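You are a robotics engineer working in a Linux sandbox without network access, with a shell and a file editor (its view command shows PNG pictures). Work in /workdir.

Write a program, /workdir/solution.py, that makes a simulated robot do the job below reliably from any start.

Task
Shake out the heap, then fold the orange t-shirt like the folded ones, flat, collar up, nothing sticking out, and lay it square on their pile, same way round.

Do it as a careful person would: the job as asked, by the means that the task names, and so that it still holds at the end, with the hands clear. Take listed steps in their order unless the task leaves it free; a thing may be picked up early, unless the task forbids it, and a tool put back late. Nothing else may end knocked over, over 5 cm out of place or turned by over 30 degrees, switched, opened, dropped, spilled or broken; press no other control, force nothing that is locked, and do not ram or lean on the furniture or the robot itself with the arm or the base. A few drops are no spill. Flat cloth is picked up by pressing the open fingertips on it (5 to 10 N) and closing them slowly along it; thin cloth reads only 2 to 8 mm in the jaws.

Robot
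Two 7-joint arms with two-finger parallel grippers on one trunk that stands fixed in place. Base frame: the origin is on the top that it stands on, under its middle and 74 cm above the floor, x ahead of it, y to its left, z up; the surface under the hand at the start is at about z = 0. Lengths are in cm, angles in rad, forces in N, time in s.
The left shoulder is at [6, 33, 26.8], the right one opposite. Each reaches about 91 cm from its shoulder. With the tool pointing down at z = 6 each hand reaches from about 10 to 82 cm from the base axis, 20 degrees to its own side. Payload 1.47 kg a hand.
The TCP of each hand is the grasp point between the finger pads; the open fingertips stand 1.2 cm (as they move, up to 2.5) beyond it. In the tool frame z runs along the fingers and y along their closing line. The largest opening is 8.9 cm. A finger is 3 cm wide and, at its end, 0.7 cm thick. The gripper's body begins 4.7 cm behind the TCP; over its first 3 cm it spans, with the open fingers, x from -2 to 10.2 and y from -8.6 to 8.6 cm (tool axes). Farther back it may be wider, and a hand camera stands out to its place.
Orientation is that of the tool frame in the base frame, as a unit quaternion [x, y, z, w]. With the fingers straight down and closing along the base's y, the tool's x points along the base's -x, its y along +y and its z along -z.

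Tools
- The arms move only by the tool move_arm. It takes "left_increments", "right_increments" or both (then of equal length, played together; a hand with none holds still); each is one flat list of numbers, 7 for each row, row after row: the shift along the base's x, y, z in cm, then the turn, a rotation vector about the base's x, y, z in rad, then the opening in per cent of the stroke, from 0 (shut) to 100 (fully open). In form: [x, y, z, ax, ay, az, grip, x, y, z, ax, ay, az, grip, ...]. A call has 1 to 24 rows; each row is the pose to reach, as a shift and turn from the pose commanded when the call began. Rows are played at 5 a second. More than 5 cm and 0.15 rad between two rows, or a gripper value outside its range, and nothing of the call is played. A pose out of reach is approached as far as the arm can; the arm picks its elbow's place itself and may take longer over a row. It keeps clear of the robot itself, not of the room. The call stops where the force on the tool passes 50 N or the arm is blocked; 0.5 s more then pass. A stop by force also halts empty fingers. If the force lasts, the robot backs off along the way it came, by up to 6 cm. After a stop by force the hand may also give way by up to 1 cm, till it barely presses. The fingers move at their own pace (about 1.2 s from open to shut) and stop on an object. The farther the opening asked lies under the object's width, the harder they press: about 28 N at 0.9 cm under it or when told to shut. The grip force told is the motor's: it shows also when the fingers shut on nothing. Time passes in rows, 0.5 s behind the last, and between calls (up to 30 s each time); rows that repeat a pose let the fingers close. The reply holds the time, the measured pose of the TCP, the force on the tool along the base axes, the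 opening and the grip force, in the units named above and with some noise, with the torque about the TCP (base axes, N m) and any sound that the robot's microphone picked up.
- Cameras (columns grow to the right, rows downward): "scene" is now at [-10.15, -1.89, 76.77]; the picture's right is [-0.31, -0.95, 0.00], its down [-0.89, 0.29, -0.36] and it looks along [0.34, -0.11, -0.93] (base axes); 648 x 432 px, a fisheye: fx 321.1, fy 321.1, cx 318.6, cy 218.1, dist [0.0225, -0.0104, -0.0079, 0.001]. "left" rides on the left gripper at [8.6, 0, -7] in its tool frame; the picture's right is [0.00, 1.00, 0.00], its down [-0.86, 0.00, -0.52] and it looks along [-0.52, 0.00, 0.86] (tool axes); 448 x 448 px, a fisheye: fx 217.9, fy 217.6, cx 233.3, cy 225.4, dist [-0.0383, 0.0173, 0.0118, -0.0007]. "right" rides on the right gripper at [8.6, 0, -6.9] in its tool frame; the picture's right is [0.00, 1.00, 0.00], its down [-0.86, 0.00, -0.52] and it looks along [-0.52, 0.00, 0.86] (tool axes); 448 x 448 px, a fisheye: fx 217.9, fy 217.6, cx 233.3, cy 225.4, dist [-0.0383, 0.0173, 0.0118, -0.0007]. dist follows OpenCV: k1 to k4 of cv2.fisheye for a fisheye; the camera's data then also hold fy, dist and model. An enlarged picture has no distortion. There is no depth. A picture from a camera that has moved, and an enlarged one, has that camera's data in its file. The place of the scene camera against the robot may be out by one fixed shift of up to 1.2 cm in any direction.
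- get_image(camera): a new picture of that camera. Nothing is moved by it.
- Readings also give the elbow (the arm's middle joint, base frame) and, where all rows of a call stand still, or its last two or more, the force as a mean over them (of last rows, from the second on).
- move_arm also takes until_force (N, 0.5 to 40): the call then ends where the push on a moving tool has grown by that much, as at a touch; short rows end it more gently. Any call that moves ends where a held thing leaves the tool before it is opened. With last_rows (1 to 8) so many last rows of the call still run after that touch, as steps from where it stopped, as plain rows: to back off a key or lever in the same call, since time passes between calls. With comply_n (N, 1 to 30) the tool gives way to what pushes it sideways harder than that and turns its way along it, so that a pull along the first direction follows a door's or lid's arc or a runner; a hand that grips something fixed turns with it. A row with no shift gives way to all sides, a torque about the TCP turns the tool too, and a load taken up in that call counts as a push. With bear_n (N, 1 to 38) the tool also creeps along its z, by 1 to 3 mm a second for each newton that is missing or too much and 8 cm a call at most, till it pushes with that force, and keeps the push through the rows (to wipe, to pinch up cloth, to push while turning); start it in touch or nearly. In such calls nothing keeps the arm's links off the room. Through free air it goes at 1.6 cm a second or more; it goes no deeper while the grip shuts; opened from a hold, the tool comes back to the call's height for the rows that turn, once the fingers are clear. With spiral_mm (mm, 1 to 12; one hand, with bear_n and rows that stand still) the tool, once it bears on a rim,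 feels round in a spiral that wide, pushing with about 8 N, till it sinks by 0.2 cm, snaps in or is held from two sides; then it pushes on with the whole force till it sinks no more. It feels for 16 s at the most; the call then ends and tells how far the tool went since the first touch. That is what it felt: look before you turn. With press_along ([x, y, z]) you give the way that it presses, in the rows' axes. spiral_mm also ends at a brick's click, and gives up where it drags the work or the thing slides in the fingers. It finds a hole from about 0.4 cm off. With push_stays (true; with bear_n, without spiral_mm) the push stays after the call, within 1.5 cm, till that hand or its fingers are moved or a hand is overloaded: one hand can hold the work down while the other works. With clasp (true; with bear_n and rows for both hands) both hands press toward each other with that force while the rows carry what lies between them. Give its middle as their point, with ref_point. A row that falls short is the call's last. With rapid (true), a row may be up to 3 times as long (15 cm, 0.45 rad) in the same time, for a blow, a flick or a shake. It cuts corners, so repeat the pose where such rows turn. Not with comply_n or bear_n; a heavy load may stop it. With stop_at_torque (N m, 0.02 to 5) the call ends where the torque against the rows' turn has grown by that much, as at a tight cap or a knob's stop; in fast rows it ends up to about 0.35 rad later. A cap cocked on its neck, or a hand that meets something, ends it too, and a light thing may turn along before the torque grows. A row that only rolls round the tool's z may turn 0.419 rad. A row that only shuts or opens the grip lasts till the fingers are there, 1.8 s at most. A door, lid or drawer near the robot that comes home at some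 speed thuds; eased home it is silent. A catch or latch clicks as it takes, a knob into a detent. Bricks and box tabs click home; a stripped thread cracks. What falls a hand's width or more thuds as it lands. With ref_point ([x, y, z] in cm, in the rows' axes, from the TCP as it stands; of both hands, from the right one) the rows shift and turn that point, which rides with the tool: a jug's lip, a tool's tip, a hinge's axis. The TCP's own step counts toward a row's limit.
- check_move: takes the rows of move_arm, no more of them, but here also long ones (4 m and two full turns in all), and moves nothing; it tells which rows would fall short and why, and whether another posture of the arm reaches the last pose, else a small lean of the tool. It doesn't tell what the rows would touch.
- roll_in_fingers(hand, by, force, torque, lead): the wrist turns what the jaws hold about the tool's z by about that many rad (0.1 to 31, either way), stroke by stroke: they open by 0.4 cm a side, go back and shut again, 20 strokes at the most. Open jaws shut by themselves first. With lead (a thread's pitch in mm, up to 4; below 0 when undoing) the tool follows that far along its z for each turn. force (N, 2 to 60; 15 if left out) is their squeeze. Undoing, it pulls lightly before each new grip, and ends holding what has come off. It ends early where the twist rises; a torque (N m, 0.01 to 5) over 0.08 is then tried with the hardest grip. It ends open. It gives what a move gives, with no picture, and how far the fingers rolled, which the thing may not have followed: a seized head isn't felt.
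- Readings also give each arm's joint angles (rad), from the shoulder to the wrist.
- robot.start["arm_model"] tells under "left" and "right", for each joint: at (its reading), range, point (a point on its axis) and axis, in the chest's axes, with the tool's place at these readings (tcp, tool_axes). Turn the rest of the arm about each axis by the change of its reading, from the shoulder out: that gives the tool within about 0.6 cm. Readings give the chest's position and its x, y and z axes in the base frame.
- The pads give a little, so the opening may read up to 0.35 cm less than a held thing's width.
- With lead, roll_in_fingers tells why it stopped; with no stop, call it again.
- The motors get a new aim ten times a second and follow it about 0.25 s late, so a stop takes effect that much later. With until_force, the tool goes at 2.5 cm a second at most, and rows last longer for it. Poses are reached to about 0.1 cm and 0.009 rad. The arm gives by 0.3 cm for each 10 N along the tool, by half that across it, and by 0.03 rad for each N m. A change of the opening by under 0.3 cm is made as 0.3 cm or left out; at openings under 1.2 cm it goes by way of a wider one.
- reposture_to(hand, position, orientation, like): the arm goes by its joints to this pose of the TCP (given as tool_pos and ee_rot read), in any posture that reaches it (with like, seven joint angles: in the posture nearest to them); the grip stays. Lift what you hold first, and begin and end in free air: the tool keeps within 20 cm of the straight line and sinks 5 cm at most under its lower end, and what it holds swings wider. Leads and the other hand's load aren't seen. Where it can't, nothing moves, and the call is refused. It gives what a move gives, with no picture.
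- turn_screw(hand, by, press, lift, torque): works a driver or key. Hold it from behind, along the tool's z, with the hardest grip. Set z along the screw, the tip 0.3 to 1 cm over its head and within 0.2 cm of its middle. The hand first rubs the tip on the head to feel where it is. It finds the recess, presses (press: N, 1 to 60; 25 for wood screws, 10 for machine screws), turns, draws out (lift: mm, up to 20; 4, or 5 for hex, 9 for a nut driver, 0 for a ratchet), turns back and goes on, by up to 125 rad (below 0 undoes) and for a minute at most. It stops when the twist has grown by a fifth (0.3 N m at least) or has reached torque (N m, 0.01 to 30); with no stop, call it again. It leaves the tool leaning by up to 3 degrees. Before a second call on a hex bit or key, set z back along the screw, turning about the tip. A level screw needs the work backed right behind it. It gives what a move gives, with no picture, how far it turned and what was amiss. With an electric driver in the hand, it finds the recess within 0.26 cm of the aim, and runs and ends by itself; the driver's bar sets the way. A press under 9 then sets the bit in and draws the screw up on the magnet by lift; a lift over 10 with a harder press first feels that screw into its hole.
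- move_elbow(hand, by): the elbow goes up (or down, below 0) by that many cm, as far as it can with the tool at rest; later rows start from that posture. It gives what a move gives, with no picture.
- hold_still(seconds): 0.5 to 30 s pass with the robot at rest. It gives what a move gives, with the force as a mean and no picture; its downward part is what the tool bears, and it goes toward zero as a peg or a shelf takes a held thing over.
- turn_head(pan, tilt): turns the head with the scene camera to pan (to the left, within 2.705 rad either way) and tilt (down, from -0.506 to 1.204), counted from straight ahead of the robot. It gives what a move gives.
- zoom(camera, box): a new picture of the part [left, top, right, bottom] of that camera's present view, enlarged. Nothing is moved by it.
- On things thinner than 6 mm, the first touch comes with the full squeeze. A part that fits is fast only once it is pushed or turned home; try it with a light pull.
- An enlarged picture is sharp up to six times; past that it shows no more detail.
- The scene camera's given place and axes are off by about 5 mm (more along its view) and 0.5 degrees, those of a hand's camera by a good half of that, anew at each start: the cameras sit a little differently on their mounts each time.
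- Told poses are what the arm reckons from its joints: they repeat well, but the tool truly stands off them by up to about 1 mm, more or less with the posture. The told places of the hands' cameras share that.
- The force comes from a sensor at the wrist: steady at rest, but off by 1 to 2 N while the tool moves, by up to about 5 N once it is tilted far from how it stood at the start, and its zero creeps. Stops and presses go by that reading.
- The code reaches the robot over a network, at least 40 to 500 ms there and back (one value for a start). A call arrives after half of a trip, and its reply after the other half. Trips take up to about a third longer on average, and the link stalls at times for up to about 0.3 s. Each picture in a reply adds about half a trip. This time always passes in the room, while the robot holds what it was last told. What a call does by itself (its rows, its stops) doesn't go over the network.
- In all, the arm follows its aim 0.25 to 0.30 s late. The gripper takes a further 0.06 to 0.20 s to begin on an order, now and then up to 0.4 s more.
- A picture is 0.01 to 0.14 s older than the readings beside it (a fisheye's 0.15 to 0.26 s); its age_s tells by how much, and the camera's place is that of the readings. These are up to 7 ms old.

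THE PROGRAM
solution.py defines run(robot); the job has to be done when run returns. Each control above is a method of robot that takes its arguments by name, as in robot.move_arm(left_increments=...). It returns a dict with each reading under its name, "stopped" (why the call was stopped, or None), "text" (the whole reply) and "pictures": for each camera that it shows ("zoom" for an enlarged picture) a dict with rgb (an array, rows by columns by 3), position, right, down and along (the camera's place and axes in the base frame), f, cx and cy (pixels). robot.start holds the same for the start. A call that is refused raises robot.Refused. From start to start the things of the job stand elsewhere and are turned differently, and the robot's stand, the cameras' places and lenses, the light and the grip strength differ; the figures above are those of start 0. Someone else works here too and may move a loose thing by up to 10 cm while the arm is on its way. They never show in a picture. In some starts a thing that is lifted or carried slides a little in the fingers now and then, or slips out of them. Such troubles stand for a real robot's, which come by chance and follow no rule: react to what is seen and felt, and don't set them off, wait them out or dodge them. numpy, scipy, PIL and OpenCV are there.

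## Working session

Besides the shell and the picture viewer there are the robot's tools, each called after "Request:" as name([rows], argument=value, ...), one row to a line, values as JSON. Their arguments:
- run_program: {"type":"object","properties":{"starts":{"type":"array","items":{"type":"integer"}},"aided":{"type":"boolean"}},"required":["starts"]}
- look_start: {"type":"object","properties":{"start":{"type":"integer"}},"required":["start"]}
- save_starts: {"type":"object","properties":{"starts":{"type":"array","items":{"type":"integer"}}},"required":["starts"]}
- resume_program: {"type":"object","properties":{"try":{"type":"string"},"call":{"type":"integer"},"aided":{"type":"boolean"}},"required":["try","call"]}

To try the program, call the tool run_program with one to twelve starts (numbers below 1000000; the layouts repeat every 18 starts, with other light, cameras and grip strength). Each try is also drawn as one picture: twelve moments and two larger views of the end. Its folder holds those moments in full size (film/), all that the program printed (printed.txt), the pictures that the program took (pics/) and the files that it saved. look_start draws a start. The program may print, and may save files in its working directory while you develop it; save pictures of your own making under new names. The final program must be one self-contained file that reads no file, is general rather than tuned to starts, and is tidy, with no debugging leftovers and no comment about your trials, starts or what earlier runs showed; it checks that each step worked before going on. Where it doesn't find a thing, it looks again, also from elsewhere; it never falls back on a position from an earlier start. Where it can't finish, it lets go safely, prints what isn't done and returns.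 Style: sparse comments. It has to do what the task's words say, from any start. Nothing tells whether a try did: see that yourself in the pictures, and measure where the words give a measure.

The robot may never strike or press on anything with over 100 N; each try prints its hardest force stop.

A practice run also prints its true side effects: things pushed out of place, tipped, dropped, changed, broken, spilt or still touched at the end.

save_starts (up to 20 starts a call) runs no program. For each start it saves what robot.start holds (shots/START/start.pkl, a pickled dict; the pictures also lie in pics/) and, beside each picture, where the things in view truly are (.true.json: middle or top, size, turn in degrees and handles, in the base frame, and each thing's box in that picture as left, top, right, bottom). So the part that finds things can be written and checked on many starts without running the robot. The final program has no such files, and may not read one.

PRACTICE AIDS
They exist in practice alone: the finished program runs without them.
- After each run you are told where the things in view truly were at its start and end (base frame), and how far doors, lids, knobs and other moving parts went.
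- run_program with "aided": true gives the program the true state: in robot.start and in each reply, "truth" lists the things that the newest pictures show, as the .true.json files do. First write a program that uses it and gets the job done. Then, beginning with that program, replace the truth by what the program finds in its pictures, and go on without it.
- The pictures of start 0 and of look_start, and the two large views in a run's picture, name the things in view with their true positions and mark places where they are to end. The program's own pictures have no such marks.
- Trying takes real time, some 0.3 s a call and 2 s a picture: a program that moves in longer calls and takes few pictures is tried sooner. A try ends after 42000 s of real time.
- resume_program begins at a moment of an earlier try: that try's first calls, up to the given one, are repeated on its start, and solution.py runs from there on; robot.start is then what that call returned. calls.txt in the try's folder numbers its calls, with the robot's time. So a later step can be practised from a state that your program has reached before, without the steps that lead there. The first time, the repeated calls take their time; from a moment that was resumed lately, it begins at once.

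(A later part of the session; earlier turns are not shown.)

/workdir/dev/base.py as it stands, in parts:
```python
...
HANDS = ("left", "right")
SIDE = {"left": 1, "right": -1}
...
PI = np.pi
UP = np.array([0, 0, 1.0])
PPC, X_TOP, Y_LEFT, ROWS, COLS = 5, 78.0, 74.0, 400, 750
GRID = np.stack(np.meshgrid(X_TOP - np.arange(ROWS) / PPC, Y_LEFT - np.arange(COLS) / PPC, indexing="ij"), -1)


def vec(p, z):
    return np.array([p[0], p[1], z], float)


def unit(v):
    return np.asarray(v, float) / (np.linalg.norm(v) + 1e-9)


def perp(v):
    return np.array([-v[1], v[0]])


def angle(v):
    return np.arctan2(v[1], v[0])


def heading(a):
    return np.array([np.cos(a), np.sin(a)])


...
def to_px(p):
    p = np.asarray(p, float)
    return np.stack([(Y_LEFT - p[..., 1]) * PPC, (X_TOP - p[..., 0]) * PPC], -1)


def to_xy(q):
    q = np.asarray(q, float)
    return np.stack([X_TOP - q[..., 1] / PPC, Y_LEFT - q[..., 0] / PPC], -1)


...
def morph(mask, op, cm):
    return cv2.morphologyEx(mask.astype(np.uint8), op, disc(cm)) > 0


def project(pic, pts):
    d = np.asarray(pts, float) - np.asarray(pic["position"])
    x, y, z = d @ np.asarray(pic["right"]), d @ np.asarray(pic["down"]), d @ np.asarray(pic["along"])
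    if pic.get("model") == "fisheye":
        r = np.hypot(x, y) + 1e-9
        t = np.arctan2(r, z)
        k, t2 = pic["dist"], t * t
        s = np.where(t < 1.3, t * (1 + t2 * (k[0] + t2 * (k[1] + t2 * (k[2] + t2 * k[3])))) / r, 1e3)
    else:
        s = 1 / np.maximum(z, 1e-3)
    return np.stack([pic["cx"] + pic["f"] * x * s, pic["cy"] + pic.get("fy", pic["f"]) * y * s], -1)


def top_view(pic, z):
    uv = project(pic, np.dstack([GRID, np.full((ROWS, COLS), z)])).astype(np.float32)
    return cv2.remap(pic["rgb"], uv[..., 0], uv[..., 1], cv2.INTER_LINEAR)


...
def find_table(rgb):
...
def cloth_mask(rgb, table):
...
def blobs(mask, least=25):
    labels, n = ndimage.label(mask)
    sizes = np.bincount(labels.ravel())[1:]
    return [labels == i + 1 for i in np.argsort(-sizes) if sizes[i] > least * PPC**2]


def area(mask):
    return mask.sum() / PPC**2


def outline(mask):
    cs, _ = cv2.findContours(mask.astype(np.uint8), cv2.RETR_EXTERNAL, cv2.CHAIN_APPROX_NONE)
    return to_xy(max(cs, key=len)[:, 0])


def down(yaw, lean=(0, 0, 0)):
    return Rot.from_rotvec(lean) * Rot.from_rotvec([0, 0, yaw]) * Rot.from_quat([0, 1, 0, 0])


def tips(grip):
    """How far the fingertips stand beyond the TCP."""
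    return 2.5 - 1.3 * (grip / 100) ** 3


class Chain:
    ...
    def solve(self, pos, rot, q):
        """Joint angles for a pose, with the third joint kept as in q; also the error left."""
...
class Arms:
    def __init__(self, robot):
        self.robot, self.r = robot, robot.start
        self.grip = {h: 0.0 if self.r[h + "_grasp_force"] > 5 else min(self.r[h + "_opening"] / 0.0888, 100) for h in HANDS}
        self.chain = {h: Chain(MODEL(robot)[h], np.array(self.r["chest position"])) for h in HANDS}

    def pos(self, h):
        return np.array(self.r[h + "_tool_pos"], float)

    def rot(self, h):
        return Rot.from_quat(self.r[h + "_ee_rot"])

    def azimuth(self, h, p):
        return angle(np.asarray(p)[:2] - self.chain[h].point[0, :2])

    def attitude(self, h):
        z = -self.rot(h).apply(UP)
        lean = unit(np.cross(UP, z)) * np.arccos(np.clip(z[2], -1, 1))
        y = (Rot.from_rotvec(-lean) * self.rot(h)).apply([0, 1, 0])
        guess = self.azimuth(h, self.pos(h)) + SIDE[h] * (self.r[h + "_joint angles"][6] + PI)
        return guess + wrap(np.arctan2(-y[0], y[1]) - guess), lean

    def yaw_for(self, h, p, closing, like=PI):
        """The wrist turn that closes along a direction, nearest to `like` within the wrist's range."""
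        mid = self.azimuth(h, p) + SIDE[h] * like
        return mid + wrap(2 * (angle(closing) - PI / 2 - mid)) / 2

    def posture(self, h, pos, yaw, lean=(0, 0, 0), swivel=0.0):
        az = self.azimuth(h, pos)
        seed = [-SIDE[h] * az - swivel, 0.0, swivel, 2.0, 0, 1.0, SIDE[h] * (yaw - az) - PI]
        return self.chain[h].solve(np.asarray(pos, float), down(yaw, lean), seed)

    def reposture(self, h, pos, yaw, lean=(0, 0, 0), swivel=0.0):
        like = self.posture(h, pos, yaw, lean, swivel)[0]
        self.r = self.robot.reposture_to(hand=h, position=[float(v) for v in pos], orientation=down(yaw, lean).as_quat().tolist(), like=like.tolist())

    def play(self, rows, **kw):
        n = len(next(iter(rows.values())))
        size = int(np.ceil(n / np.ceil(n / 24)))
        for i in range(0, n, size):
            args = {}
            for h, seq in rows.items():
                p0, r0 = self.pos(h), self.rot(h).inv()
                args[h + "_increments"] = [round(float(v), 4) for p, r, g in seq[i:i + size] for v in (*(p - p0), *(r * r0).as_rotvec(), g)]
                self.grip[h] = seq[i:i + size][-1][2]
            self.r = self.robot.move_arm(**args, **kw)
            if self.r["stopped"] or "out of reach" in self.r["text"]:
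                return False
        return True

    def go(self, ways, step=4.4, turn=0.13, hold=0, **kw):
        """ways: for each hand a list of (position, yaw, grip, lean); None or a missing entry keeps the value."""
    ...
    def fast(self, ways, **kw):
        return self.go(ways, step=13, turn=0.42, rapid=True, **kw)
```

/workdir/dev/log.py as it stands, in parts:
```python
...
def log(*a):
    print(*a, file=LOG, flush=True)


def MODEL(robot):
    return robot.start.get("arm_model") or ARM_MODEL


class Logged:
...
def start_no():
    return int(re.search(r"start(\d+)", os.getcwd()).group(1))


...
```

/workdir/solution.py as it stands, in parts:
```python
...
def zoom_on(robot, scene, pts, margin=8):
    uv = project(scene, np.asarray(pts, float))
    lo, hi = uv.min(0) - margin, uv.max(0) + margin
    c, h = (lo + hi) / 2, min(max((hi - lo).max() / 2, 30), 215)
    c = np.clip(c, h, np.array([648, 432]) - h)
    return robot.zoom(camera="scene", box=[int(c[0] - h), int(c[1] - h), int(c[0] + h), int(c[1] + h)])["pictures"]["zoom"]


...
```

View /workdir/pics/m.png

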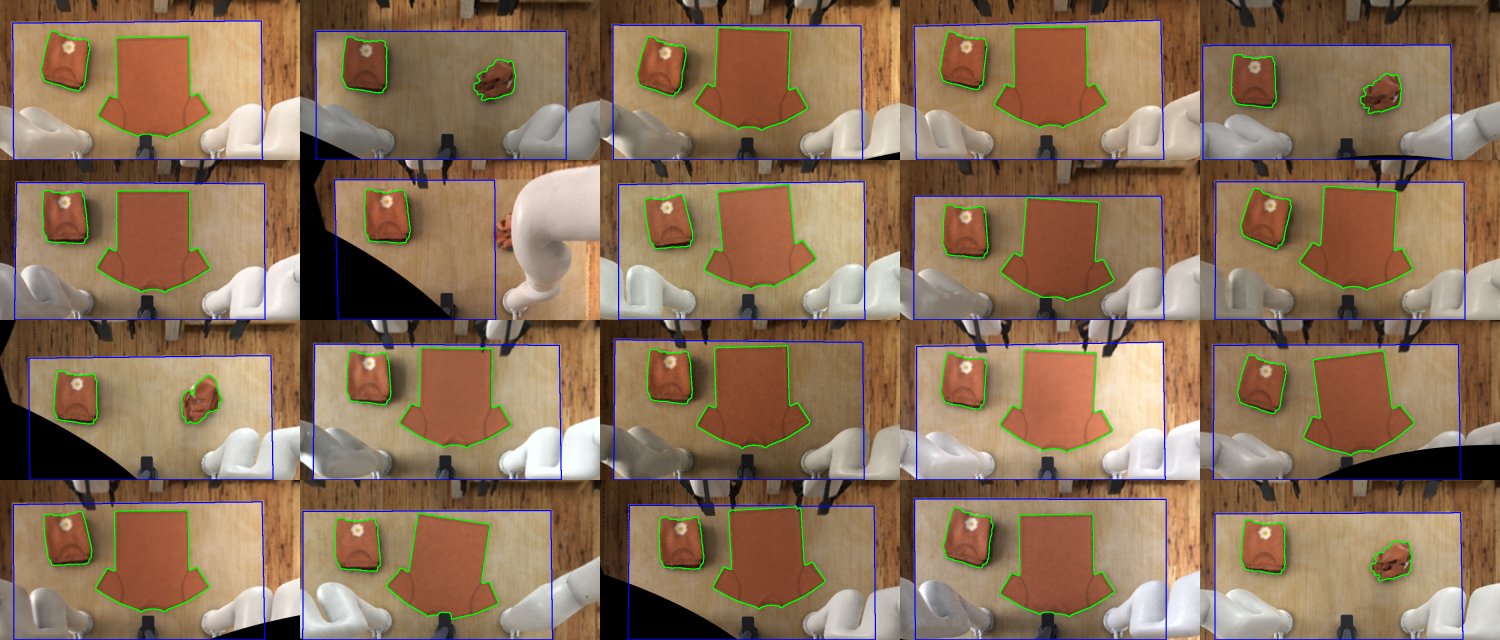

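```bash
cd /workdir; cat > dev/work.py <<'EOF'


from scipy.spatial import cKDTree

HALF = np.array([(0, 0), (18.25, 0), (18.25, 29.7), (22.1, 28.1), (28.1, 38.1), (15.5, 46.0), (6.3, 50.3), (3.5, 49.1), (0, 48.8)])


def trace(poly, step=1.0):
    return np.vstack([np.linspace(a, b, max(2, int(np.linalg.norm(b - a) / step)), endpoint=False) for a, b in zip(poly[:-1], poly[1:])])


class Frame:
    """Shirt coordinates: a across (to the left of an onlooker at the collar), b from the hem to the collar."""

    def __init__(self, origin, turn):
        self.o, self.turn = np.asarray(origin, float), turn
        self.v = heading(turn)
        self.u = -perp(self.v)

    def at(self, a, b):
        return self.o + np.multiply.outer(a, self.u) + np.multiply.outer(b, self.v)

    def of(self, p):
        return np.stack([(p - self.o) @ self.u, (p - self.o) @ self.v], -1)

    def fit(self, model, edge, soft=(3, 2, 1, 0.6)):
        tree, f = cKDTree(edge), self
        for s in np.repeat(soft, 8):
            p = f.at(*model.T)
            d, i = tree.query(p)
            w = 1 / (1 + (d / s) ** 2) ** 2
            cp, cq = np.average(p, 0, w), np.average(edge[i], 0, w)
            a, b = p - cp, edge[i] - cq
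            t = np.arctan2(w @ (a[:, 0] * b[:, 1] - a[:, 1] * b[:, 0]), w @ (a * b).sum(1))
            o = f.o - cp
            f = Frame(cq + o * np.cos(t) + perp(o) * np.sin(t), f.turn + t)
        return f, tree.query(f.at(*model.T))[0]


class Job:
    def __init__(self, robot):
        self.robot, self.arms = robot, Arms(robot)
        self.shift = np.zeros(2)
        self.k = 0

    def park_pose(self, h):
        return np.array([29, 46 * SIDE[h], 30.0]), PI * SIDE[h]

    def begin(self, fresh=True):
        if fresh:
            for h in HANDS:
                self.arms.reposture(h, *self.park_pose(h))
            self.robot.turn_head(pan=0, tilt=1.1)
        self.scene = self.robot.get_image(camera="scene")["pictures"]["scene"]
        rgb = top_view(self.scene, 0)
        self.inset, self.far, self.left, self.right = find_table(rgb)
        found = blobs(cloth_mask(rgb, self.inset > 0.3)[0])
        self.pile_mask = max(found, key=lambda m: GRID[m][:, 1].mean())
        log("table", self.far, self.left, self.right)

    def park(self, hands=HANDS, lift=8):
        A = self.arms
        return A.fast({h: [(A.pos(h) + UP * lift,), (*self.park_pose(h), 50, (0, 0, 0))] for h in hands})

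    def look(self, tag=""):
        uv = project(self.scene, np.array([(6, 30, 0), (6, -45, 0), (self.far + 2, 35, 0), (self.far + 2, self.right, 0), (30, self.right, 0)]))
        box = [*np.maximum(uv.min(0), 0), *np.minimum(uv.max(0), self.scene["rgb"].shape[1::-1])]
        pic = self.robot.zoom(camera="scene", box=[int(v) for v in box])["pictures"]["zoom"]
        pic["position"] = pic["position"] + vec(self.shift, 0)
        self.rgb = top_view(pic, 0.4)
        d = np.float32([[1, 0, -self.shift[1] * PPC], [0, 1, -self.shift[0] * PPC]])
        self.table = cv2.warpAffine(self.inset.astype(np.float32), d, (COLS, ROWS)) > 0.4
        mask, self.white = cloth_mask(self.rgb, self.table)
        self.cloth = mask
        found = blobs(mask & ~morph(self.pile_mask, cv2.MORPH_DILATE, 2.5))
        self.mask = found[0]
        self.k += 1
        cv2.imwrite(f"look{self.k:02d}_{tag}.png", self.rgb[:, 150:700, ::-1])
        log("look", tag, round(area(self.mask)), self.robot.truth and {k: v for k, v in self.robot.truth[0].items() if k in ("own_corners", "neck", "lies_open", "top_z")})
        return self.mask

    def hand_view(self, h, z=0.4):
        pic = self.robot.get_image(camera=h)["pictures"][h]
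        img = pic["rgb"].copy()
        v, u = np.mgrid[:img.shape[0], :img.shape[1]]
        du, dv = (u - pic["cx"]) / pic["f"], (v - pic["cy"]) / pic["f"]
        img[(dv > 0.05 + np.clip(np.abs(du) - 0.45, 0, 0.25)) | (np.hypot(du, dv) > 0.98)] = 0
        rgb = top_view({**pic, "rgb": img}, z)
        seen = morph(rgb.max(2) > 8, cv2.MORPH_ERODE, 0.5) & morph(self.table, cv2.MORPH_ERODE, 1.5)
        return rgb, seen

    def offset(self, h, p):
        """Where the cloth round p lies in the hand's camera against the last look."""
        rgb, seen = self.hand_view(h)
        mask = cloth_mask(rgb, seen)[0]
        w = np.exp(-((GRID - p) ** 2).sum(-1) / (2 * 6.0**2)) * self.table
        edge = cv2.GaussianBlur(morph(self.cloth, cv2.MORPH_GRADIENT, 1).astype(np.float32), (0, 0), PPC) + 0.1
        c, r = np.round(to_px(p)).astype(int)
        n, m = 14 * PPC, 5 * PPC
        cut = lambda a, k: np.pad(a.astype(np.float32), n + m)[r + n + m - k:r + n + m + k + 1, c + n + m - k:c + n + m + k + 1]
        agree = cv2.matchTemplate(cut((2.0 * mask - 1) * seen, n + m), cut((2.0 * self.cloth - 1) * w * edge, n), cv2.TM_CCORR)
        total = cv2.matchTemplate(cut(seen, n + m), cut(w * edge, n), cv2.TM_CCORR)
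        score = agree / (total + 1e-3)
        i, j = np.unravel_index(score.argmax(), score.shape)
        d = np.array([m - i, m - j]) / PPC
        log("offset", h, d, round(float(score.max()), 2))
        return d

    def approach(self, grasps, grip, lean=None, refine=True, top=1.0):
        """grasps: hand -> (point, yaw)"""
        A = self.arms
        lean = lean or {h: (0, 0, 0) for h in grasps}
        A.fast({h: [(vec(p, 13), yaw, grip, lean[h])] for h, (p, yaw) in grasps.items()}, hold=1)
        d = {h: self.offset(h, p) if refine else np.zeros(2) for h, (p, _) in grasps.items()}
        self.shift = self.shift + np.mean(list(d.values()), 0)
        A.go({h: [(vec(p + d[h], tips(grip) + top),)] for h, (p, _) in grasps.items()})
        return d

    def pinch(self, hands, force=7, wait=4, steps=(0, 0)):
        A = self.arms
        A.play({h: [(A.pos(h), A.rot(h), g) for g in (A.grip[h],) * wait + steps] for h in hands}, bear_n=force)
        return {h: A.pos(h) for h in hands}

    def snap(self, hands):
        for h in hands:
            self.robot.get_image(camera=h)
EOF
cat > dev/exp1.py <<'EOF'


def turn_over(J, at, reach, way, grip, z_end, sweep, apex=0.7, step=3.0):
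    A = J.arms
    ways = {h: [] for h in at}
    for t in np.linspace(0, 1, 7)[1:]:
        for h in at:
            s = (1 - np.cos(PI * t)) / 2 * 0.6 + 0.4 * t
            ways[h].append((vec(at[h][:2] + way * 2 * reach[h] * s, at[h][2] + (z_end - at[h][2]) * t + apex * reach[h] * np.sin(PI * t)),))
    A.go(ways, step=step, hold=1)
    J.snap(list(at)[:1])
    A.go({h: [(None, None, grip)] + ([(A.pos(h) + vec(way * sweep, 0),)] if sweep else []) + [(A.pos(h) + vec(way * sweep, 4),)] for h in at}, step=2)


def flat(J, grip, depth, sweep, half, carry, tilt):
    A = J.arms
    w = grip * 0.0888
    J.look("start")
    edge = outline(J.mask)
    c = GRID[J.mask].mean(0)
    full = trace(np.vstack([HALF, HALF[::-1][1:] * [-1, 1]]))
    f, d = Frame(c + [26, 0], PI).fit(full, edge)
    log("fit", f.o, f.turn, d.mean())
    F = 10.2
    for s, near, far in ((1, "left", "right"), (-1, "right", "left")):
        inner = {near: (25.1 - depth, 33.1), far: (18.25 - depth, 2.6)}
        g = {h: f.at(s * (a + w / 2), b) for h, (a, b) in inner.items()}
        d = J.approach({h: (p, A.yaw_for(h, p, f.u)) for h, p in g.items()}, grip)
        at = J.pinch(g)
        J.snap([far])
        turn_over(J, at, {h: inner[h][0] - F for h in g}, -s * f.u, grip, 3.5, sweep)
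        J.park(lift=3)
        J.look("side")
        f = Frame(f.o + np.mean(list(d.values()), 0) + s * f.u * w / 2, f.turn)
        model = trace(np.vstack([[(8, 0)], HALF * [-1, 1], [(6.3, 50.3)]])) if s == 1 else trace(np.array([(-F, 48.5), (-6.3, 50.3), (-3.5, 49.1), (0, 48.8), (3.5, 49.1), (6.3, 50.3), (F, 48.5), (F, 0), (-F, 0), (-F, 48.5)]))
        f, d = f.fit(model, outline(J.mask))
        ab = f.of(GRID[J.mask])
        log("fit", f.o, f.turn, d.mean(), [(b, ab[np.abs(ab[:, 1] - b) < 1, 0].min().round(1), ab[np.abs(ab[:, 1] - b) < 1, 0].max().round(1)) for b in (2, 15, 30, 45)])
    lean = {h: vec(f.v * SIDE[h] * tilt, 0) for h in HANDS}
    b_in = 45.2 if half == "X" else 4.0
    way = -f.v if half == "X" else f.v
    g = {h: f.at(SIDE[h] * 8, b_in) - way * 2.2 for h in HANDS}
    J.approach({h: (p, A.yaw_for(h, p, f.v, 1.6 * PI)) for h, p in g.items()}, 50, lean, top=1.8)
    at = J.pinch(g, wait=6)
    J.snap(["left"])
    turn_over(J, at, {h: abs(b_in - 24.6) for h in g}, way, 50, 4.3, sweep, apex=0.8, step=4)
    J.park(lift=3)
    J.look("half")

    def box():
        (u, v), (a, b), t = cv2.minAreaRect(to_px(outline(J.mask)).astype(np.float32))
        t = -np.radians(t)
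        k = np.round(t / (PI / 2))
        log("box", to_xy([u, v]), a / PPC, b / PPC, t - k * PI / 2)
        return to_xy([u, v]), t - k * PI / 2, (b if k % 2 == 0 else a) / PPC

    pile = J.robot.truth[1]
    pc, pv = np.array(pile["centre"][:2]), heading(np.radians(pile["yaw"] - 90))
    c, t, L = box()
    if carry == "spin":
        h = "right"
        y0 = A.azimuth(h, c) - 0.5 * PI
        J.approach({h: (c, y0)}, 100, refine=False, top=3.5)
        J.pinch([h], force=5, wait=8, steps=())
        p = A.pos(h)
        A.go({h: [(p + [-4, 0, 0], y0 - PI - t)]}, bear_n=5)
        J.park([h])
        J.look("spun")
        c, t, L = box()
    v = heading(t)
    if carry == "spin":
        out = -v if half == "X" else v
        g = {h: c + out * (L / 2 - 2.8) + perp(v) * SIDE[h] * 8 for h in HANDS}
        lean = {h: vec(-v * SIDE[h] * tilt, 0) for h in HANDS}
        J.approach({h: (p, A.yaw_for(h, p, v, 1.6 * PI)) for h, p in g.items()}, 60, lean, top=2.8)
        at = J.pinch(g, wait=8)
        J.snap(["left"])
        A.go({h: [(at[h] + vec(-out * 3, 10),), (at[h] + vec(-out * 14, 27),)] for h in g})
        J.snap(["left"])
        J.robot.zoom(camera="scene", box=[220, 60, 420, 260])
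        end = {h: pc - pv * (12.2 - 4.0) + perp(pv) * SIDE[h] * 8 for h in g}
        yaw = {h: A.attitude(h)[0] + angle(pv) - t for h in g}
        A.go({h: [(vec(end[h] + pv * 14, 31), yaw[h]), (vec(end[h] + pv * 14, 24),), (vec(end[h] + pv * 5, 15),), (vec(end[h], 7.8),)] for h in g}, step=3.5, hold=1)
    else:
        h = "left"
        out = -v if carry == "fold" else v
        g = {h: c + out * (L / 2 - 2.8)}
        y0 = A.yaw_for(h, g[h], v, 0.5 * PI)
        J.approach({h: (g[h], y0)}, 60, top=2.8)
        at = J.pinch(g, wait=8)
        A.go({h: [(at[h] + vec(-out * 3, 10),), (at[h] + vec(-out * 14, 27),)]})
        J.snap(["left"])
        J.robot.zoom(camera="scene", box=[220, 60, 420, 260])
        o = pv if carry == "fold" else -pv
        end = pc + o * (12.2 - 4.0)
        A.go({h: [(vec(end - o * 14, 31), y0 + PI + angle(pv) - t), (vec(end - o * 14, 24),), (vec(end - o * 5, 15),), (vec(end, 7.8),)]}, step=3.5, hold=1)
    J.snap(["left"])
    A.go({h: [(None, None, 60), (A.pos(h) + UP * 6,)] for h in g}, step=2)
    J.park(lift=12)
    u, v = project(J.scene, vec(pc, 5)).astype(int)
    J.robot.zoom(camera="scene", box=[int(u) - 60, int(v) - 60, int(u) + 60, int(v) + 60])


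def tip_grasp(J, h, p, out, grip=45, depth=2.4):
    A = J.arms
    c = p - out * depth
    J.approach({h: (c, A.yaw_for(h, c, out))}, grip, top=1.5)
    return J.pinch([h], wait=6)


def far_end(mask, p):
    edge = outline(mask)
    tip = edge[np.argmax(np.linalg.norm(edge - p, axis=1))]
    near = GRID[mask & (np.linalg.norm(GRID - tip, axis=-1) < 5)]
    return tip, unit(tip - near.mean(0))


def hang_and_lay(J, x, y_end, shakes):
    A, h = J.arms, "right"
    top = np.array([x, y_end + 46, 68.0])
    az = A.azimuth(h, top)
    lean = vec(-perp(heading(az)) * 1.25, 0)
    A.go({h: [(A.pos(h) + UP * 15,)]})
    A.go({h: [(top, az - PI, None, lean)]}, step=8, turn=0.25, rapid=True)
    if shakes:
        A.fast({h: [(top + UP * z,) for z in (6, -6, -6, 6) * shakes + (0,)]}, hold=2)
    J.robot.get_image(camera="scene")
    A.go({h: [(top + [0, -4, -20], None, None, lean * 0.8), (vec((x, y_end), 5), -PI, None, (0, 0, 0))]}, step=6, turn=0.2, rapid=True)


def heap(J, first, shakes):
    A = J.arms
    m = J.look("start")
    c = GRID[m].mean(0)
    y_end = J.right + 7
    if first == "rim":
        edge = outline(m)
        edge = edge[edge[:, 0] < c[0]]
        tip = edge[np.argmax(np.linalg.norm(edge - c, axis=1) + (edge[:, 1] - c[1]) * 0.2)]
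        tip_grasp(J, "right", tip, unit(tip - c), 60, 2.0)
    else:
        J.approach({"right": (c - [2, 0], -PI)}, 60, refine=False, top=8)
        A.go({"right": [(vec(A.pos("right"), 2),)]}, until_force=3, step=1)
        J.pinch(["right"], wait=2)
    hang_and_lay(J, 40, y_end, shakes)
    p = A.pos("right")[:2]
    A.go({"right": [(None, None, 50), (A.pos("right") + UP * 6,)]})
    J.park(["right"], 3)
    tip, out = far_end(J.look("lay1"), p)
    tip_grasp(J, "right", tip, out)
    hang_and_lay(J, 40, y_end, shakes)
    p = A.pos("right")[:2]
    tip, out = far_end(J.look("lay2"), p)
    tip_grasp(J, "left", tip, out)
    span = np.linalg.norm(A.pos("left")[:2] - p)
    yc = y_end + 27
    log("span", span)
    yaw = {h: A.attitude(h)[0] for h in HANDS}
    A.go({h: [(A.pos(h) + UP * 10,), ((30, yc + SIDE[h] * (span / 2 - 2), 44), SIDE[h] * PI)] for h in HANDS}, step=7, turn=0.2, rapid=True)
    A.go({h: [(A.pos(h) + [0, SIDE[h] * 6, 0],)] for h in HANDS}, until_force=2.5, step=0.5)
    base = {h: A.pos(h) - [0, SIDE[h] * 0.5, 0] for h in HANDS}
    A.fast({h: [(base[h] + UP * z,) for z in (6, -5, -5, 6) * 2 + (0,)] for h in HANDS}, hold=2)
    J.robot.get_image(camera="scene")
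    A.go({h: [(vec((25, base[h][1]), 33),), (vec((38, base[h][1]), 14),), (vec((J.far - 4, base[h][1]), 4.5),)] for h in HANDS}, step=5, rapid=True)
    A.go({h: [(None, None, 50), (A.pos(h) + UP * 6,)] for h in HANDS})
    J.park()
    J.look("diag")


def run(robot):
    J = Job(Logged(robot))
    J.begin()
    k = start_no()
    try:
        if k in FLAT:
            flat(J, *FLAT[k])
        else:
            heap(J, *HEAP[k])
    except Exception:
        import traceback
        log(traceback.format_exc())


FLAT = {3: (50, 4.9, 0, "X", "spin", 0.0), 5: (35, 3.5, 4, "X", "spin", 0.15), 11: (35, 2.2, 0, "Y", "spin", 0.15), 12: (25, 2.6, 0, "X", "fold", 0.15),
        13: (50, 2.5, 4, "X", "open", 0.0), 15: (35, 3.5, 0, "X", "fold", 0.15), 9: (25, 1.6, 3, "X", "spin", 0.15)}
HEAP = {1: ("rim", 2), 4: ("top", 2), 6: ("rim", 0), 10: ("rim", 2), 28: ("top", 1)}
EOF
cat > dev/fake.py <<'EOF'
"""Dry run: a stand-in robot that checks row limits and reach, with still pictures."""
import sys, pickle, json, os, importlib.util, numpy as np
from scipy.spatial.transform import Rotation as Rot
k=int(sys.argv[1]); os.makedirs(f'/tmp/dry_start{k}',exist_ok=True)
s=pickle.load(open(f'/workdir/shots/{k}/start.pkl','rb')); s['truth']=json.load(open(f'/workdir/shots/{k}/pics/000_scene.true.json'))['things']
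os.chdir(f'/tmp/dry_start{k}')
spec=importlib.util.spec_from_file_location('sol','/workdir/solution.py'); S=importlib.util.module_from_spec(spec); spec.loader.exec_module(S)
class Fake:
    class Refused(Exception): pass
    def __init__(f):
        f.start=s; f.s={a:b for a,b in s.items() if a!='pictures'}; f.s['text']=''
        f.ch={h:S.Chain(s['arm_model'][h],np.array(s['chest position'])) for h in S.HANDS}
    def out(f,**k): return {**f.s,'pictures':{},**k}
    def turn_head(f,**k): return f.out()
    def hold_still(f,**k): return f.out()
    def get_image(f,camera): return f.out(pictures={camera:dict(s['pictures'][camera])})
    def zoom(f,camera,box): return f.out(pictures={'zoom':dict(s['pictures'][camera])})
    def put(f,h,p,r,q):
        q,e=f.ch[h].solve(np.array(p),r,q)
        f.s[h+'_tool_pos']=list(p); f.s[h+'_ee_rot']=list(r.as_quat()); f.s[h+'_joint angles']=list(q); return e
    def reposture_to(f,hand,position,orientation,like):
        f.put(hand,position,Rot.from_quat(orientation),like); return f.out()
    def move_arm(f,rapid=False,**k):
        t=''
        for h in S.HANDS:
            if h+'_increments' not in k: continue
            rows=np.array(k[h+'_increments']).reshape(-1,7); assert len(rows)<=24
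            p0,r0=np.array(f.s[h+'_tool_pos']),Rot.from_quat(f.s[h+'_ee_rot']); pp,pr=np.zeros(3),Rot.identity()
            for i,w in enumerate(rows):
                r=Rot.from_rotvec(w[3:6]); m=3 if rapid else 1
                assert np.linalg.norm(w[:3]-pp)<=5*m and (r*pr.inv()).magnitude()<=0.15*m and 0<=w[6]<=100,(h,i,w)
                pp,pr=w[:3],r
                e=f.put(h,p0+w[:3],r*r0,f.s[h+'_joint angles'])
                if e>0.5: t=f'REACH {h} row {i} err {e:.1f} q {np.round(f.s[h+"_joint angles"],1)}'
            f.s[h+'_opening']=max(0.3,round(w[6]*0.0888,2))
        f.s['clock']+=0.2*len(rows)+0.6
        return f.out(text=t)
S.run(Fake())
EOF
cat dev/base.py dev/log.py dev/work.py dev/exp1.py > solution.py
for k in 3 11 12 13 1 4; do python3 dev/fake.py $k; echo == $k; grep -E "REACH|Error|File" /tmp/dry_start$k/log.txt | cut -c1-330; grep '^#' /tmp/dry_start$k/log.txt | tail -1 | cut -c1-60; done
```

```text
== 3
#6 approach:move_arm t=2.0 (+2.0, real 0/0) | l [30.8, 21.1, 13.0] F[0, 0, 0] o4.44 g0 j3=0.0 | r [61.4, 14.6, 13.0] F[0, 0, 0] o4.44 g0 j3=0.0 REACH right row 6 err 1.3 q [ 0.7  1.1  0.   0.6 -0.   1.4  0.7]
#17 approach:move_arm t=13.2 (+2.0, real 0/1) | l [60.7, -18.0, 13.0] F[0, 0, 0] o4.44 g0 j3=0.0 | r [30.2, -25.1, 13.0] F[0, 0, 0] o4.44 g0 j3=0.0 REACH left row 6 err 3.5 q [ 0.8  1.3  0.   0.3 -0.   1.6  0.8]
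#20 approach:move_arm t=14.4 (+1.2, real 0/1) | l [59.7, -18.2, 3.3] F[0, 0, 0] o4.44 g0 j3=0.0 | r [29.2, -24.3, 3.3] F[0, 0, 0] o4.44 g0 j3=0.0 REACH left row 2 err 1.8 q [ 0.8  1.5  0.   0.2 -0.   1.4  0.8]
#21 pinch:move_arm t=16.2 (+1.8, real 0/1) | l [59.7, -18.2, 3.3] F[0, 0, 0] o0.3 g0 j3=0.0 | r [29.2, -24.3, 3.3] F[0, 0, 0] o0.3 g0 j3=0.0 REACH left row 5 err 1.8 q [ 0.8  1.5  0.   0.2 -0.   1.4  0.8]
#23 turn_over:move_arm t=19.4 (+3.2, real 0/1) | l [59.7, -11.9, 3.5] F[0, 0, 0] o0.3 g0 j3=0.0 | r [29.1, -4.3, 3.5] F[0, 0, 0] o0.3 g0 j3=0.0 REACH left row 2 err 0.8 q [ 0.7  1.4  0.   0.3 -0.   1.4  0.8]
#55 flat:move_arm t=58.8 (+3.2, real 0/3) | l [48.2, 37.5, 31.2] F[0, 0, 0] o0.3 g0 j3=0.0 | r [46.7, 22.6, 31.2] F[0, 0, 0] o0.3 g0 j3=0.0 REACH right row 12 err 3.4 q [ 0.9  0.9  0.   0.5 -0.   1.7  2.6]
#56 flat:move_arm t=62.0 (+3.2, real 0/3) | l [39.8, 48.2, 7.8] F[0, 0, 0] o0.3 g0 j3=0.0 | r [37.0, 32.4, 7.8] F[0, 0, 0] o0.3 g0 j3=0.0 REACH right row 10 err 0.7 q [ 1.1  1.2  0.   0.5 -0.   1.4  2.9]
#58 flat:move_arm t=63.4 (+1.4, real 0/3) | l [39.8, 48.2, 13.8] F[0, 0, 0] o5.33 g0 j3=0.0 | r [37.0, 32.4, 13.8] F[0, 0, 0] o5.33 g0 j3=0.0 REACH right row 3 err 0.8 q [ 1.1  1.2  0.   0.5 -0.   1.5  2.9]
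#59 park:move_arm t=65.6 (+2.2, real 0/3) | l [29.0, 46.0, 30.0] F[0, 0, 0] o4.44 g0 j3=0.0 | r [29.0, -46.0, 30.0] F[0, 0, 0] o4.44 g0 j3=0.0 REACH right row 0 err 4.4 q [ 1.1  1.   0.   0.5 -0.   1.6  2.9]
#60 flat:zoom t=65.6 (+0.0, real 0/3) | l [29.0, 46.0, 30.0]
== 11
#6 approach:move_arm t=2.0 (+2.0, real 0/0) | l [31.0, 20.9, 13.0] F[0, 0, 0] o3.11 g0 j3=0.0 | r [61.4, 13.6, 13.0] F[0, 0, 0] o3.11 g0 j3=0.0 REACH right row 6 err 0.6 q [0.7 1.2 0.  0.5 0.  1.5 0.7]
#17 approach:move_arm t=13.2 (+2.0, real 0/1) | l [60.5, -22.8, 13.0] F[0, 0, 0] o3.11 g0 j3=0.0 | r [29.9, -29.4, 13.0] F[0, 0, 0] o3.11 g0 j3=0.0 REACH left row 6 err 6.0 q [ 0.8  1.4  0.   0.2 -0.   1.6  0.8]
#20 approach:move_arm t=14.4 (+1.2, real 0/1) | l [64.9, -22.8, 3.4] F[0, 0, 0] o3.11 g0 j3=0.0 | r [30.1, -29.2, 3.4] F[0, 0, 0] o3.11 g0 j3=0.0 REACH left row 2 err 8.1 q [ 0.8  1.5  0.   0.2 -0.   1.4  0.7]
#21 pinch:move_arm t=16.2 (+1.8, real 0/1) | l [64.9, -22.8, 3.4] F[0, 0, 0] o0.3 g0 j3=0.0 | r [30.1, -29.2, 3.4] F[0, 0, 0] o0.3 g0 j3=0.0 REACH left row 5 err 8.1 q [ 0.8  1.5  0.   0.2 -0.   1.4  0.7]
#23 turn_over:move_arm t=19.4 (+3.2, real 0/1) | l [65.0, -11.1, 3.5] F[0, 0, 0] o0.3 g0 j3=0.0 | r [30.3, -3.8, 3.5] F[0, 0, 0] o0.3 g0 j3=0.0 REACH left row 12 err 1.0 q [ 0.6  1.4  0.   0.3 -0.   1.4  0.6]
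#25 turn_over:move_arm t=20.6 (+1.2, real 0/2) | l [65.0, -11.1, 7.5] F[0, 0, 0] o3.11 g0 j3=0.0 | r [30.3, -3.8, 7.5] F[0, 0, 0] o3.11 g0 j3=0.0 REACH left row 2 err 1.3 q [ 0.6  1.4  0.   0.2 -0.   1.5  0.6]
#26 park:move_arm t=22.6 (+2.0, real 0/2) | l [29.0, 46.0, 30.0] F[0, 0, 0] o4.44 g0 j3=0.0 | r [29.0, -46.0, 30.0] F[0, 0, 0] o4.44 g0 j3=0.0 REACH left row 6 err 54.6 q [-0.3  2.   0.  -0.  -1.5  3.1 -1.8]
#28 approach:move_arm t=24.4 (+1.8, real 0/2) | l [63.9, -0.0, 13.0] F[0, 0, 0] o4.44 g0 j3=0.0 | r [63.4, -16.0, 13.0] F[0, 0, 0] o4.44 g0 j3=0.0 REACH left row 5 err 41.2 q [ 0.5  1.9  0.  -0.   0.2  2.4  2.1]
#31 approach:move_arm t=25.6 (+1.2, real 0/2) | l [62.1, 0.2, 4.1] F[0, 0, 0] o4.44 g0 j3=0.0 | r [67.6, -15.8, 4.1] F[0, 0, 0] o4.44 g0 j3=0.0 REACH left row 2 err 46.3 q [ 0.5  2.   0.  -0.   0.2  2.4  2.2]
#32 pinch:move_arm t=27.8 (+2.2, real 0/2) | l [62.1, 0.2, 4.1] F[0, 0, 0] o0.3 g0 j3=0.0 | r [67.6, -15.8, 4.1] F[0, 0, 0] o0.3 g0 j3=0.0 REACH left row 7 err 46.3 q [ 0.5  2.   0.  -0.   0.2  2.4  2.2]
#34 turn_over:move_arm t=32.2 (+4.4, real 0/3) | l [20.9, 1.5, 4.3] F[0, 0, 0] o0.3 g0 j3=0.0 | r [26.4, -14.5, 4.3] F[0, 0, 0] o0.3 g0 j3=0.0 REACH left row 18 err 46.5 q [ 0.7  2.   0.  -0.   1.1  2.7  3. ]
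#36 turn_over:move_arm t=33.4 (+1.2, real 0/3) | l [20.9, 1.5, 8.3] F[0, 0, 0] o4.44 g0 j3=0.0 | r [26.4, -14.5, 8.3] F[0, 0, 0] o4.44 g0 j3=0.0 REACH left row 2 err 47.4 q [ 0.6  2.   0.  -0.   1.2  2.6  3. ]
#37 park:move_arm t=35.2 (+1.8, real 0/3) | l [29.0, 46.0, 30.0] F[0, 0, 0] o4.44 g0 j3=0.0 | r [29.0, -46.0, 30.0] F[0, 0, 0] o4.44 g0 j3=0.0 REACH left row 5 err 55.0 q [-0.6  2.   0.  -0.   1.4  3.1  0.9]
#46 approach:move_arm t=50.0 (+1.8, real 0/3) | l [64.0, 3.1, 13.0] F[0, 0, 0] o5.33 g0 j3=0.0 | r [64.0, -12.9, 13.0] F[0, 0, 0] o5.33 g0 j3=0.0 REACH left row 5 err 42.3 q [ 0.4  1.9  0.  -0.   0.2  2.4  2.1]
#49 approach:move_arm t=51.2 (+1.2, real 0/3) | l [59.8, 3.1, 5.0] F[0, 0, 0] o5.33 g0 j3=0.0 | r [67.8, -7.9, 5.0] F[0, 0, 0] o5.33 g0 j3=0.0 REACH left row 2 err 46.7 q [ 0.4  2.   0.  -0.   0.2  2.5  2.2]
#50 pinch:move_arm t=53.8 (+2.6, real 0/4) | l [59.8, 3.1, 5.0] F[0, 0, 0] o0.3 g0 j3=0.0 | r [67.8, -7.9, 5.0] F[0, 0, 0] o0.3 g0 j3=0.0 REACH left row 9 err 46.7 q [ 0.4  2.   0.  -0.   0.2  2.5  2.2]
#52 flat:move_arm t=56.0 (+2.2, real 0/4) | l [45.8, 3.1, 32.0] F[0, 0, 0] o0.3 g0 j3=0.0 | r [53.8, -7.9, 32.0] F[0, 0, 0] o0.3 g0 j3=0.0 REACH left row 7 err 40.4 q [ 0.5  1.6  0.  -0.   0.5  2.8  2.5]
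#55 flat:move_arm t=61.2 (+5.2, real 0/4) | l [39.5, 45.1, 7.8] F[0, 0, 0] o0.3 g0 j3=0.0 | r [39.3, 29.1, 7.8] F[0, 0, 0] o0.3 g0 j3=0.0 REACH right row 16 err 1.8 q [0.9 1.  0.  0.7 0.1 1.3 2.5]
#57 flat:move_arm t=62.6 (+1.4, real 0/4) | l [39.5, 45.1, 13.8] F[0, 0, 0] o5.33 g0 j3=0.0 | r [39.3, 29.1, 13.8] F[0, 0, 0] o5.33 g0 j3=0.0 REACH left row 3 err 46.3 q [-0.6  2.   0.  -0.   0.9  3.   1.8]
#58 park:move_arm t=64.6 (+2.0, real 0/4) | l [29.0, 46.0, 30.0] F[0, 0, 0] o4.44 g0 j3=0.0 | r [29.0, -46.0, 30.0] F[0, 0, 0] o4.44 g0 j3=0.0 REACH left row 6 err 54.8 q [-0.7  2.   0.  -0.   1.4  3.1  0.9]
#59 flat:zoom t=64.6 (+0.0, real 0/4) | l [29.0, 46.0, 30.0]
== 12
#6 approach:move_arm t=2.0 (+2.0, real 0/0) | l [30.5, 21.3, 13.0] F[0, 0, 0] o2.22 g0 j3=0.0 | r [61.2, 15.2, 13.0] F[0, 0, 0] o2.22 g0 j3=0.0 REACH right row 6 err 1.6 q [ 0.7  1.1  0.   0.6 -0.   1.4  0.7]
#17 approach:move_arm t=13.2 (+2.0, real 0/1) | l [60.2, -19.2, 13.0] F[0, 0, 0] o2.22 g0 j3=0.0 | r [29.9, -26.8, 13.0] F[0, 0, 0] o2.22 g0 j3=0.0 REACH left row 6 err 3.9 q [0.8 1.3 0.  0.3 0.  1.5 0.8]
#20 approach:move_arm t=14.4 (+1.2, real 0/1) | l [60.0, -18.4, 3.5] F[0, 0, 0] o2.22 g0 j3=0.0 | r [30.7, -26.4, 3.5] F[0, 0, 0] o2.22 g0 j3=0.0 REACH left row 2 err 2.3 q [0.8 1.5 0.  0.3 0.  1.4 0.8]
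#21 pinch:move_arm t=16.2 (+1.8, real 0/1) | l [60.0, -18.4, 3.5] F[0, 0, 0] o0.3 g0 j3=0.0 | r [30.7, -26.4, 3.5] F[0, 0, 0] o0.3 g0 j3=0.0 REACH left row 5 err 2.3 q [0.8 1.5 0.  0.3 0.  1.4 0.8]
#23 turn_over:move_arm t=19.4 (+3.2, real 0/1) | l [59.7, -7.5, 3.5] F[0, 0, 0] o0.3 g0 j3=0.0 | r [30.1, -1.8, 3.5] F[0, 0, 0] o0.3 g0 j3=0.0 REACH left row 1 err 1.2 q [0.7 1.4 0.  0.3 0.  1.4 0.8]
#31 approach:move_arm t=25.4 (+1.2, real 0/2) | l [10.5, 2.2, 4.1] F[0, 0, 0] o4.44 g0 j3=0.0 | r [15.8, -12.0, 4.1] F[0, 0, 0] o4.44 g0 j3=0.0 REACH right row 2 err 4.9 q [ 1.1 -0.5  0.   3.1  0.2  0.3  2.5]
#32 pinch:move_arm t=27.6 (+2.2, real 0/2) | l [10.5, 2.2, 4.1] F[0, 0, 0] o0.3 g0 j3=0.0 | r [15.8, -12.0, 4.1] F[0, 0, 0] o0.3 g0 j3=0.0 REACH right row 7 err 4.9 q [ 1.1 -0.5  0.   3.1  0.2  0.3  2.5]
#34 turn_over:move_arm t=32.0 (+4.4, real 0/2) | l [51.7, 2.5, 4.3] F[0, 0, 0] o0.3 g0 j3=0.0 | r [57.0, -11.7, 4.3] F[0, 0, 0] o0.3 g0 j3=0.0 REACH right row 0 err 2.0 q [ 1.  -0.6  0.   3.1  0.2  0.5  2.5]
#51 flat:zoom t=53.8 (+0.0, real 0/2) | l [29.0, 46.0, 30.0]
== 13
#17 approach:move_arm t=13.6 (+2.0, real 0/1) | l [58.4, -23.9, 13.0] F[0, 0, 0] o4.44 g0 j3=0.0 | r [27.5, -29.1, 13.0] F[0, 0, 0] o4.44 g0 j3=0.0 REACH left row 6 err 5.6 q [0.8 1.3 0.  0.2 0.  1.6 0.8]
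#20 approach:move_arm t=14.8 (+1.2, real 0/1) | l [58.2, -23.5, 3.3] F[0, 0, 0] o4.44 g0 j3=0.0 | r [27.7, -28.3, 3.3] F[0, 0, 0] o4.44 g0 j3=0.0 REACH left row 2 err 4.5 q [0.8 1.5 0.  0.2 0.  1.4 0.8]
#21 pinch:move_arm t=16.6 (+1.8, real 0/1) | l [58.2, -23.5, 3.3] F[0, 0, 0] o0.3 g0 j3=0.0 | r [27.7, -28.3, 3.3] F[0, 0, 0] o0.3 g0 j3=0.0 REACH left row 5 err 4.5 q [0.8 1.5 0.  0.2 0.  1.4 0.8]
#23 turn_over:move_arm t=19.8 (+3.2, real 0/1) | l [58.8, -12.5, 3.5] F[0, 0, 0] o0.3 g0 j3=0.0 | r [29.1, -3.5, 3.5] F[0, 0, 0] o0.3 g0 j3=0.0 REACH left row 5 err 0.7 q [0.8 1.4 0.  0.3 0.  1.4 0.7]
#31 approach:move_arm t=26.2 (+1.2, real 0/2) | l [14.9, 2.0, 4.1] F[0, 0, 0] o4.44 g0 j3=0.0 | r [13.8, -14.8, 4.1] F[0, 0, 0] o4.44 g0 j3=0.0 REACH right row 2 err 5.0 q [ 1.2 -0.6  0.   3.1 -0.   0.6  2.8]
#32 pinch:move_arm t=28.4 (+2.2, real 0/2) | l [14.9, 2.0, 4.1] F[0, 0, 0] o0.3 g0 j3=0.0 | r [13.8, -14.8, 4.1] F[0, 0, 0] o0.3 g0 j3=0.0 REACH right row 7 err 5.0 q [ 1.2 -0.6  0.   3.1 -0.   0.6  2.8]
#34 turn_over:move_arm t=32.8 (+4.4, real 0/2) | l [55.9, -1.8, 4.3] F[0, 0, 0] o0.3 g0 j3=0.0 | r [54.8, -18.5, 4.3] F[0, 0, 0] o0.3 g0 j3=0.0 REACH right row 0 err 2.1 q [ 1.1 -0.7  0.   3.1  0.   0.7  2.8]
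#51 flat:zoom t=55.0 (+0.0, real 0/2) | l [29.0, 46.0, 30.0]
== 1
#39 look:zoom t=50.8 (+0.0, real 0/1) | l [29.0, 46.0, 30.0]
== 4
#39 look:zoom t=52.4 (+0.0, real 0/1) | l [29.0, 46.0, 30.0]
```

```bash
cd /workdir; python3 - <<'EOF'
import re
b=open('dev/base.py').read()
b=b.replace('''def tips(grip):
    """How far the fingertips stand beyond the TCP."""
    return 2.5 - 1.3 * (grip / 100) ** 3
''','''def touch_height(grip, lean):
    """Height of the tip point when the fingers, this far open and leaning, meet the table."""
    return 1.5 * np.sin(np.linalg.norm(lean)) - 1.3 * (grip / 100) ** 3
''')
b=b.replace('UP = np.array([0, 0, 1.0])\n','UP = np.array([0, 0, 1.0])\nTIP = 2.5 * UP\nPLUMB = np.zeros(3)\n')
b=b.replace('''        return np.array(self.r[h + "_tool_pos"], float)
''','''        return self.r[h + "_tool_pos"] + self.rot(h).apply(TIP)
''')
b=b.replace('return self.chain[h].solve(np.asarray(pos, float), down(yaw, lean), seed)','return self.chain[h].solve(pos - down(yaw, lean).apply(TIP), down(yaw, lean), seed)')
b=b.replace('position=[float(v) for v in pos]','position=(pos - down(yaw, lean).apply(TIP)).tolist()')
b=b.replace('''                p0, r0 = self.pos(h), self.rot(h).inv()
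''','''                p0, r0 = np.array(self.r[h + "_tool_pos"]), self.rot(h).inv()
''').replace('(*(p - p0), *(r * r0)','(*(p - r.apply(TIP) - p0), *(r * r0)')
b=b.replace('''    def posture(self''','''    def slack(self, h, p, lean):
        """How far the wrist is inside the arm's inner and outer reach."""
        axis = Rot.from_rotvec(lean).apply(UP)
        d = p + 27.2 * axis - self.chain[h].point[0]
        along = d @ axis
        reach = np.hypot(along, np.linalg.norm(d - along * axis) - 7.6)
        return min(reach - 13.0, 63.0 - reach)

    def lean_for(self, h, points, closing, like=PLUMB):
        """The least lean about the closing line with which the hand reaches all the points."""
        axis = vec(unit(closing), 0)
        tries = [axis * (like @ axis + t) for t in sorted(np.arange(-0.6, 0.61, 0.05), key=abs)]
        return max(tries, key=lambda lean: min(0, *(self.slack(h, p, lean) for p in points)))

    def posture(self''')
b=b.replace("step=13, turn=0.42","step=13, turn=0.42")
open('dev/base.py','w').write(b)
w=open('dev/work.py').read()
w=w.replace('[29, 46 * SIDE[h], 30.0]','[29, 46 * SIDE[h], 28.0]')
w=w.replace('''        lean = lean or {h: (0, 0, 0) for h in grasps}
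        A.fast({h: [(vec(p, 13), yaw, grip, lean[h])]''','''        lean = {h: A.lean_for(h, [vec(p, 0), vec(p, 10)], perp(heading(yaw)), lean[h] if lean else PLUMB) for h, (p, yaw) in grasps.items()}
        log("lean", lean)
        A.fast({h: [(vec(p, 10), yaw, grip, lean[h])]''').replace('tips(grip) + top','touch_height(grip, lean[h]) + top')
w=w.replace("(A.pos(h) + UP * lift,), (*self","(A.pos(h) + UP * lift + vec(-heading(A.azimuth(h, A.pos(h))) * (A.slack(h, A.pos(h), A.attitude(h)[1]) < 5) * (A.r[h + '_joint angles'][3] < 1.5) * lift / 3, 0),), (*self")
open('dev/work.py','w').write(w)
e=open('dev/exp1.py').read()
e=e.replace("def turn_over(J, at, reach, way, grip, z_end, sweep, apex=0.7, step=3.0):\n    A = J.arms\n    ways = {h: [] for h in at}\n","def turn_over(J, at, reach, way, grip, z_end, sweep, apex=0.7, step=3.0, pull=0):\n    A = J.arms\n    ways = {h: [] for h in at}\n    if pull > 0:\n        at = {h: p - vec(way * pull, 0) for h, p in at.items()}\n        ways = {h: [(p + UP * 1.0, None, None, A.lean_for(h, [p, p + UP * 4], way, A.attitude(h)[1]))] for h, p in at.items()}\n")
e=e.replace("at[h][2] + (z_end - at[h][2]) * t","at[h][2] + (z_end - 0.2) * t")
e=e.replace("-s * f.u, grip, 3.5, sweep)","-s * f.u, grip, 1.0, sweep, pull=pull)").replace("        J.snap([far])\n","        J.snap([far])\n        pull = np.clip(-f.at(0, 25)[1] - 2, 0, 6) if s == 1 else 0\n")
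e=e.replace("s * f.u * w / 2, f.turn)","s * f.u * (w / 2 + pull), f.turn)")
e=e.replace("def flat(J, grip, depth, sweep, half, carry, tilt):","def flat(J, grip, depth, sweep, half, carry, tilt, b_hem):").replace("(18.25 - depth, 2.6)","(18.25 - depth, b_hem)")
e=e.replace("way, 50, 4.3, sweep","way, 50, 1.8, sweep")
e=e.replace("lean = {h: vec(-v * SIDE[h] * tilt, 0) for h in HANDS}","lean = {'left': PLUMB, 'right': vec(v * 0.35, 0)}")
e=e.replace("pv * 14, 31)","pv * 14, 27)").replace("pv * 14, 24)","pv * 14, 21.5)").replace("pv * 5, 15)","pv * 5, 12.5)").replace("7.8),)]","5.4),)]")
e=e.replace("o * 14, 31)","o * 14, 27)").replace("o * 14, 24)","o * 14, 21.5)").replace("o * 5, 15)","o * 5, 12.5)").replace("-out * 14, 27)","-out * 14, 26)")
e=e.replace("y_end + 46, 68.0","y_end + 46, 66.0").replace("vec((x, y_end), 5)","vec((x, y_end), 2)").replace('vec(A.pos("right"), 2)','vec(A.pos("right"), -0.5)').replace("- 2), 44)","- 2), 41)").replace("base[h][1]), 33)","base[h][1]), 31)").replace("base[h][1]), 14)","base[h][1]), 12)").replace("base[h][1]), 4.5)","base[h][1]), 2)")
e=re.sub(r"FLAT = .*\n.*\n",'''FLAT = {3: (50, 4.9, 0, "X", "spin", 0.0, 2.6), 5: (35, 3.5, 4, "X", "spin", 0.12, 2.6), 2: (35, 2.2, 0, "Y", "spin", 0.12, 6), 12: (25, 2.6, 0, "X", "fold", 0.12, 6),
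        13: (50, 2.5, 4, "X", "open", 0.0, 4), 15: (35, 3.5, 0, "X", "fold", 0.12, 8), 9: (25, 1.6, 3, "X", "spin", 0.12, 4)}
''',e)
open('dev/exp1.py','w').write(e)
EOF
cat dev/base.py dev/log.py dev/work.py dev/exp1.py > solution.py
for k in 3 2 12 13 1 4; do python3 dev/fake.py $k; echo == $k; grep -E "REACH|Error|File" /tmp/dry_start$k/log.txt | sed 's/F\[0, 0, 0\][^|R]*//g; s/t=[^|]*|//' | cut -c1-150 | head -4;  done
```

```text
== 3
#55 flat:move_arm  l [48.2, 37.5, 29.8] | r [46.7, 22.4, 29.8] REACH right row 12 err 1.1 q [0.9 1.  0.  0.3 0.  1.8 2.6]
#56 flat:move_arm  l [39.8, 48.2, 7.9] | r [37.0, 32.3, 7.9] REACH right row 8 err 1.4 q [1.1 1.3 0.  0.2 0.  1.6 2.8]
== 2
#34 turn_over:move_arm  l [24.4, 4.4, 5.9] | r [16.5, -11.2, 5.9] REACH right row 18 err 0.7 q [ 1.1 -0.5  0.   3.1  0.1  0.4  2.6]
#36 turn_over:move_arm  l [24.4, 4.4, 9.9] | r [16.5, -11.2, 9.9] REACH right row 0 err 0.7 q [ 1.1 -0.5  0.   3.1  0.1  0.4  2.6]
== 12
#31 approach:move_arm  l [10.5, 2.5, 4.3] | r [15.8, -12.2, 4.2] REACH right row 2 err 1.3 q [ 1.1 -0.5  0.   3.1  0.1  0.4  2.6]
#32 pinch:move_arm  l [10.5, 2.5, 4.3] | r [15.8, -12.2, 4.2] REACH right row 7 err 1.3 q [ 1.1 -0.5  0.   3.1  0.1  0.4  2.6]
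== 13
#31 approach:move_arm  l [14.9, 2.0, 4.1] | r [13.8, -14.8, 4.1] REACH right row 1 err 5.0 q [ 1.2 -0.6  0.   3.1  0.   0.6  2.8]
#32 pinch:move_arm  l [14.9, 2.0, 4.1] | r [13.8, -14.8, 4.1] REACH right row 7 err 5.0 q [ 1.2 -0.6  0.   3.1  0.   0.6  2.8]
#34 turn_over:move_arm  l [55.9, -1.8, 5.7] | r [54.8, -18.5, 5.7] REACH right row 0 err 2.0 q [ 1.1 -0.7  0.   3.1  0.   0.7  2.8]
== 1
== 4
```

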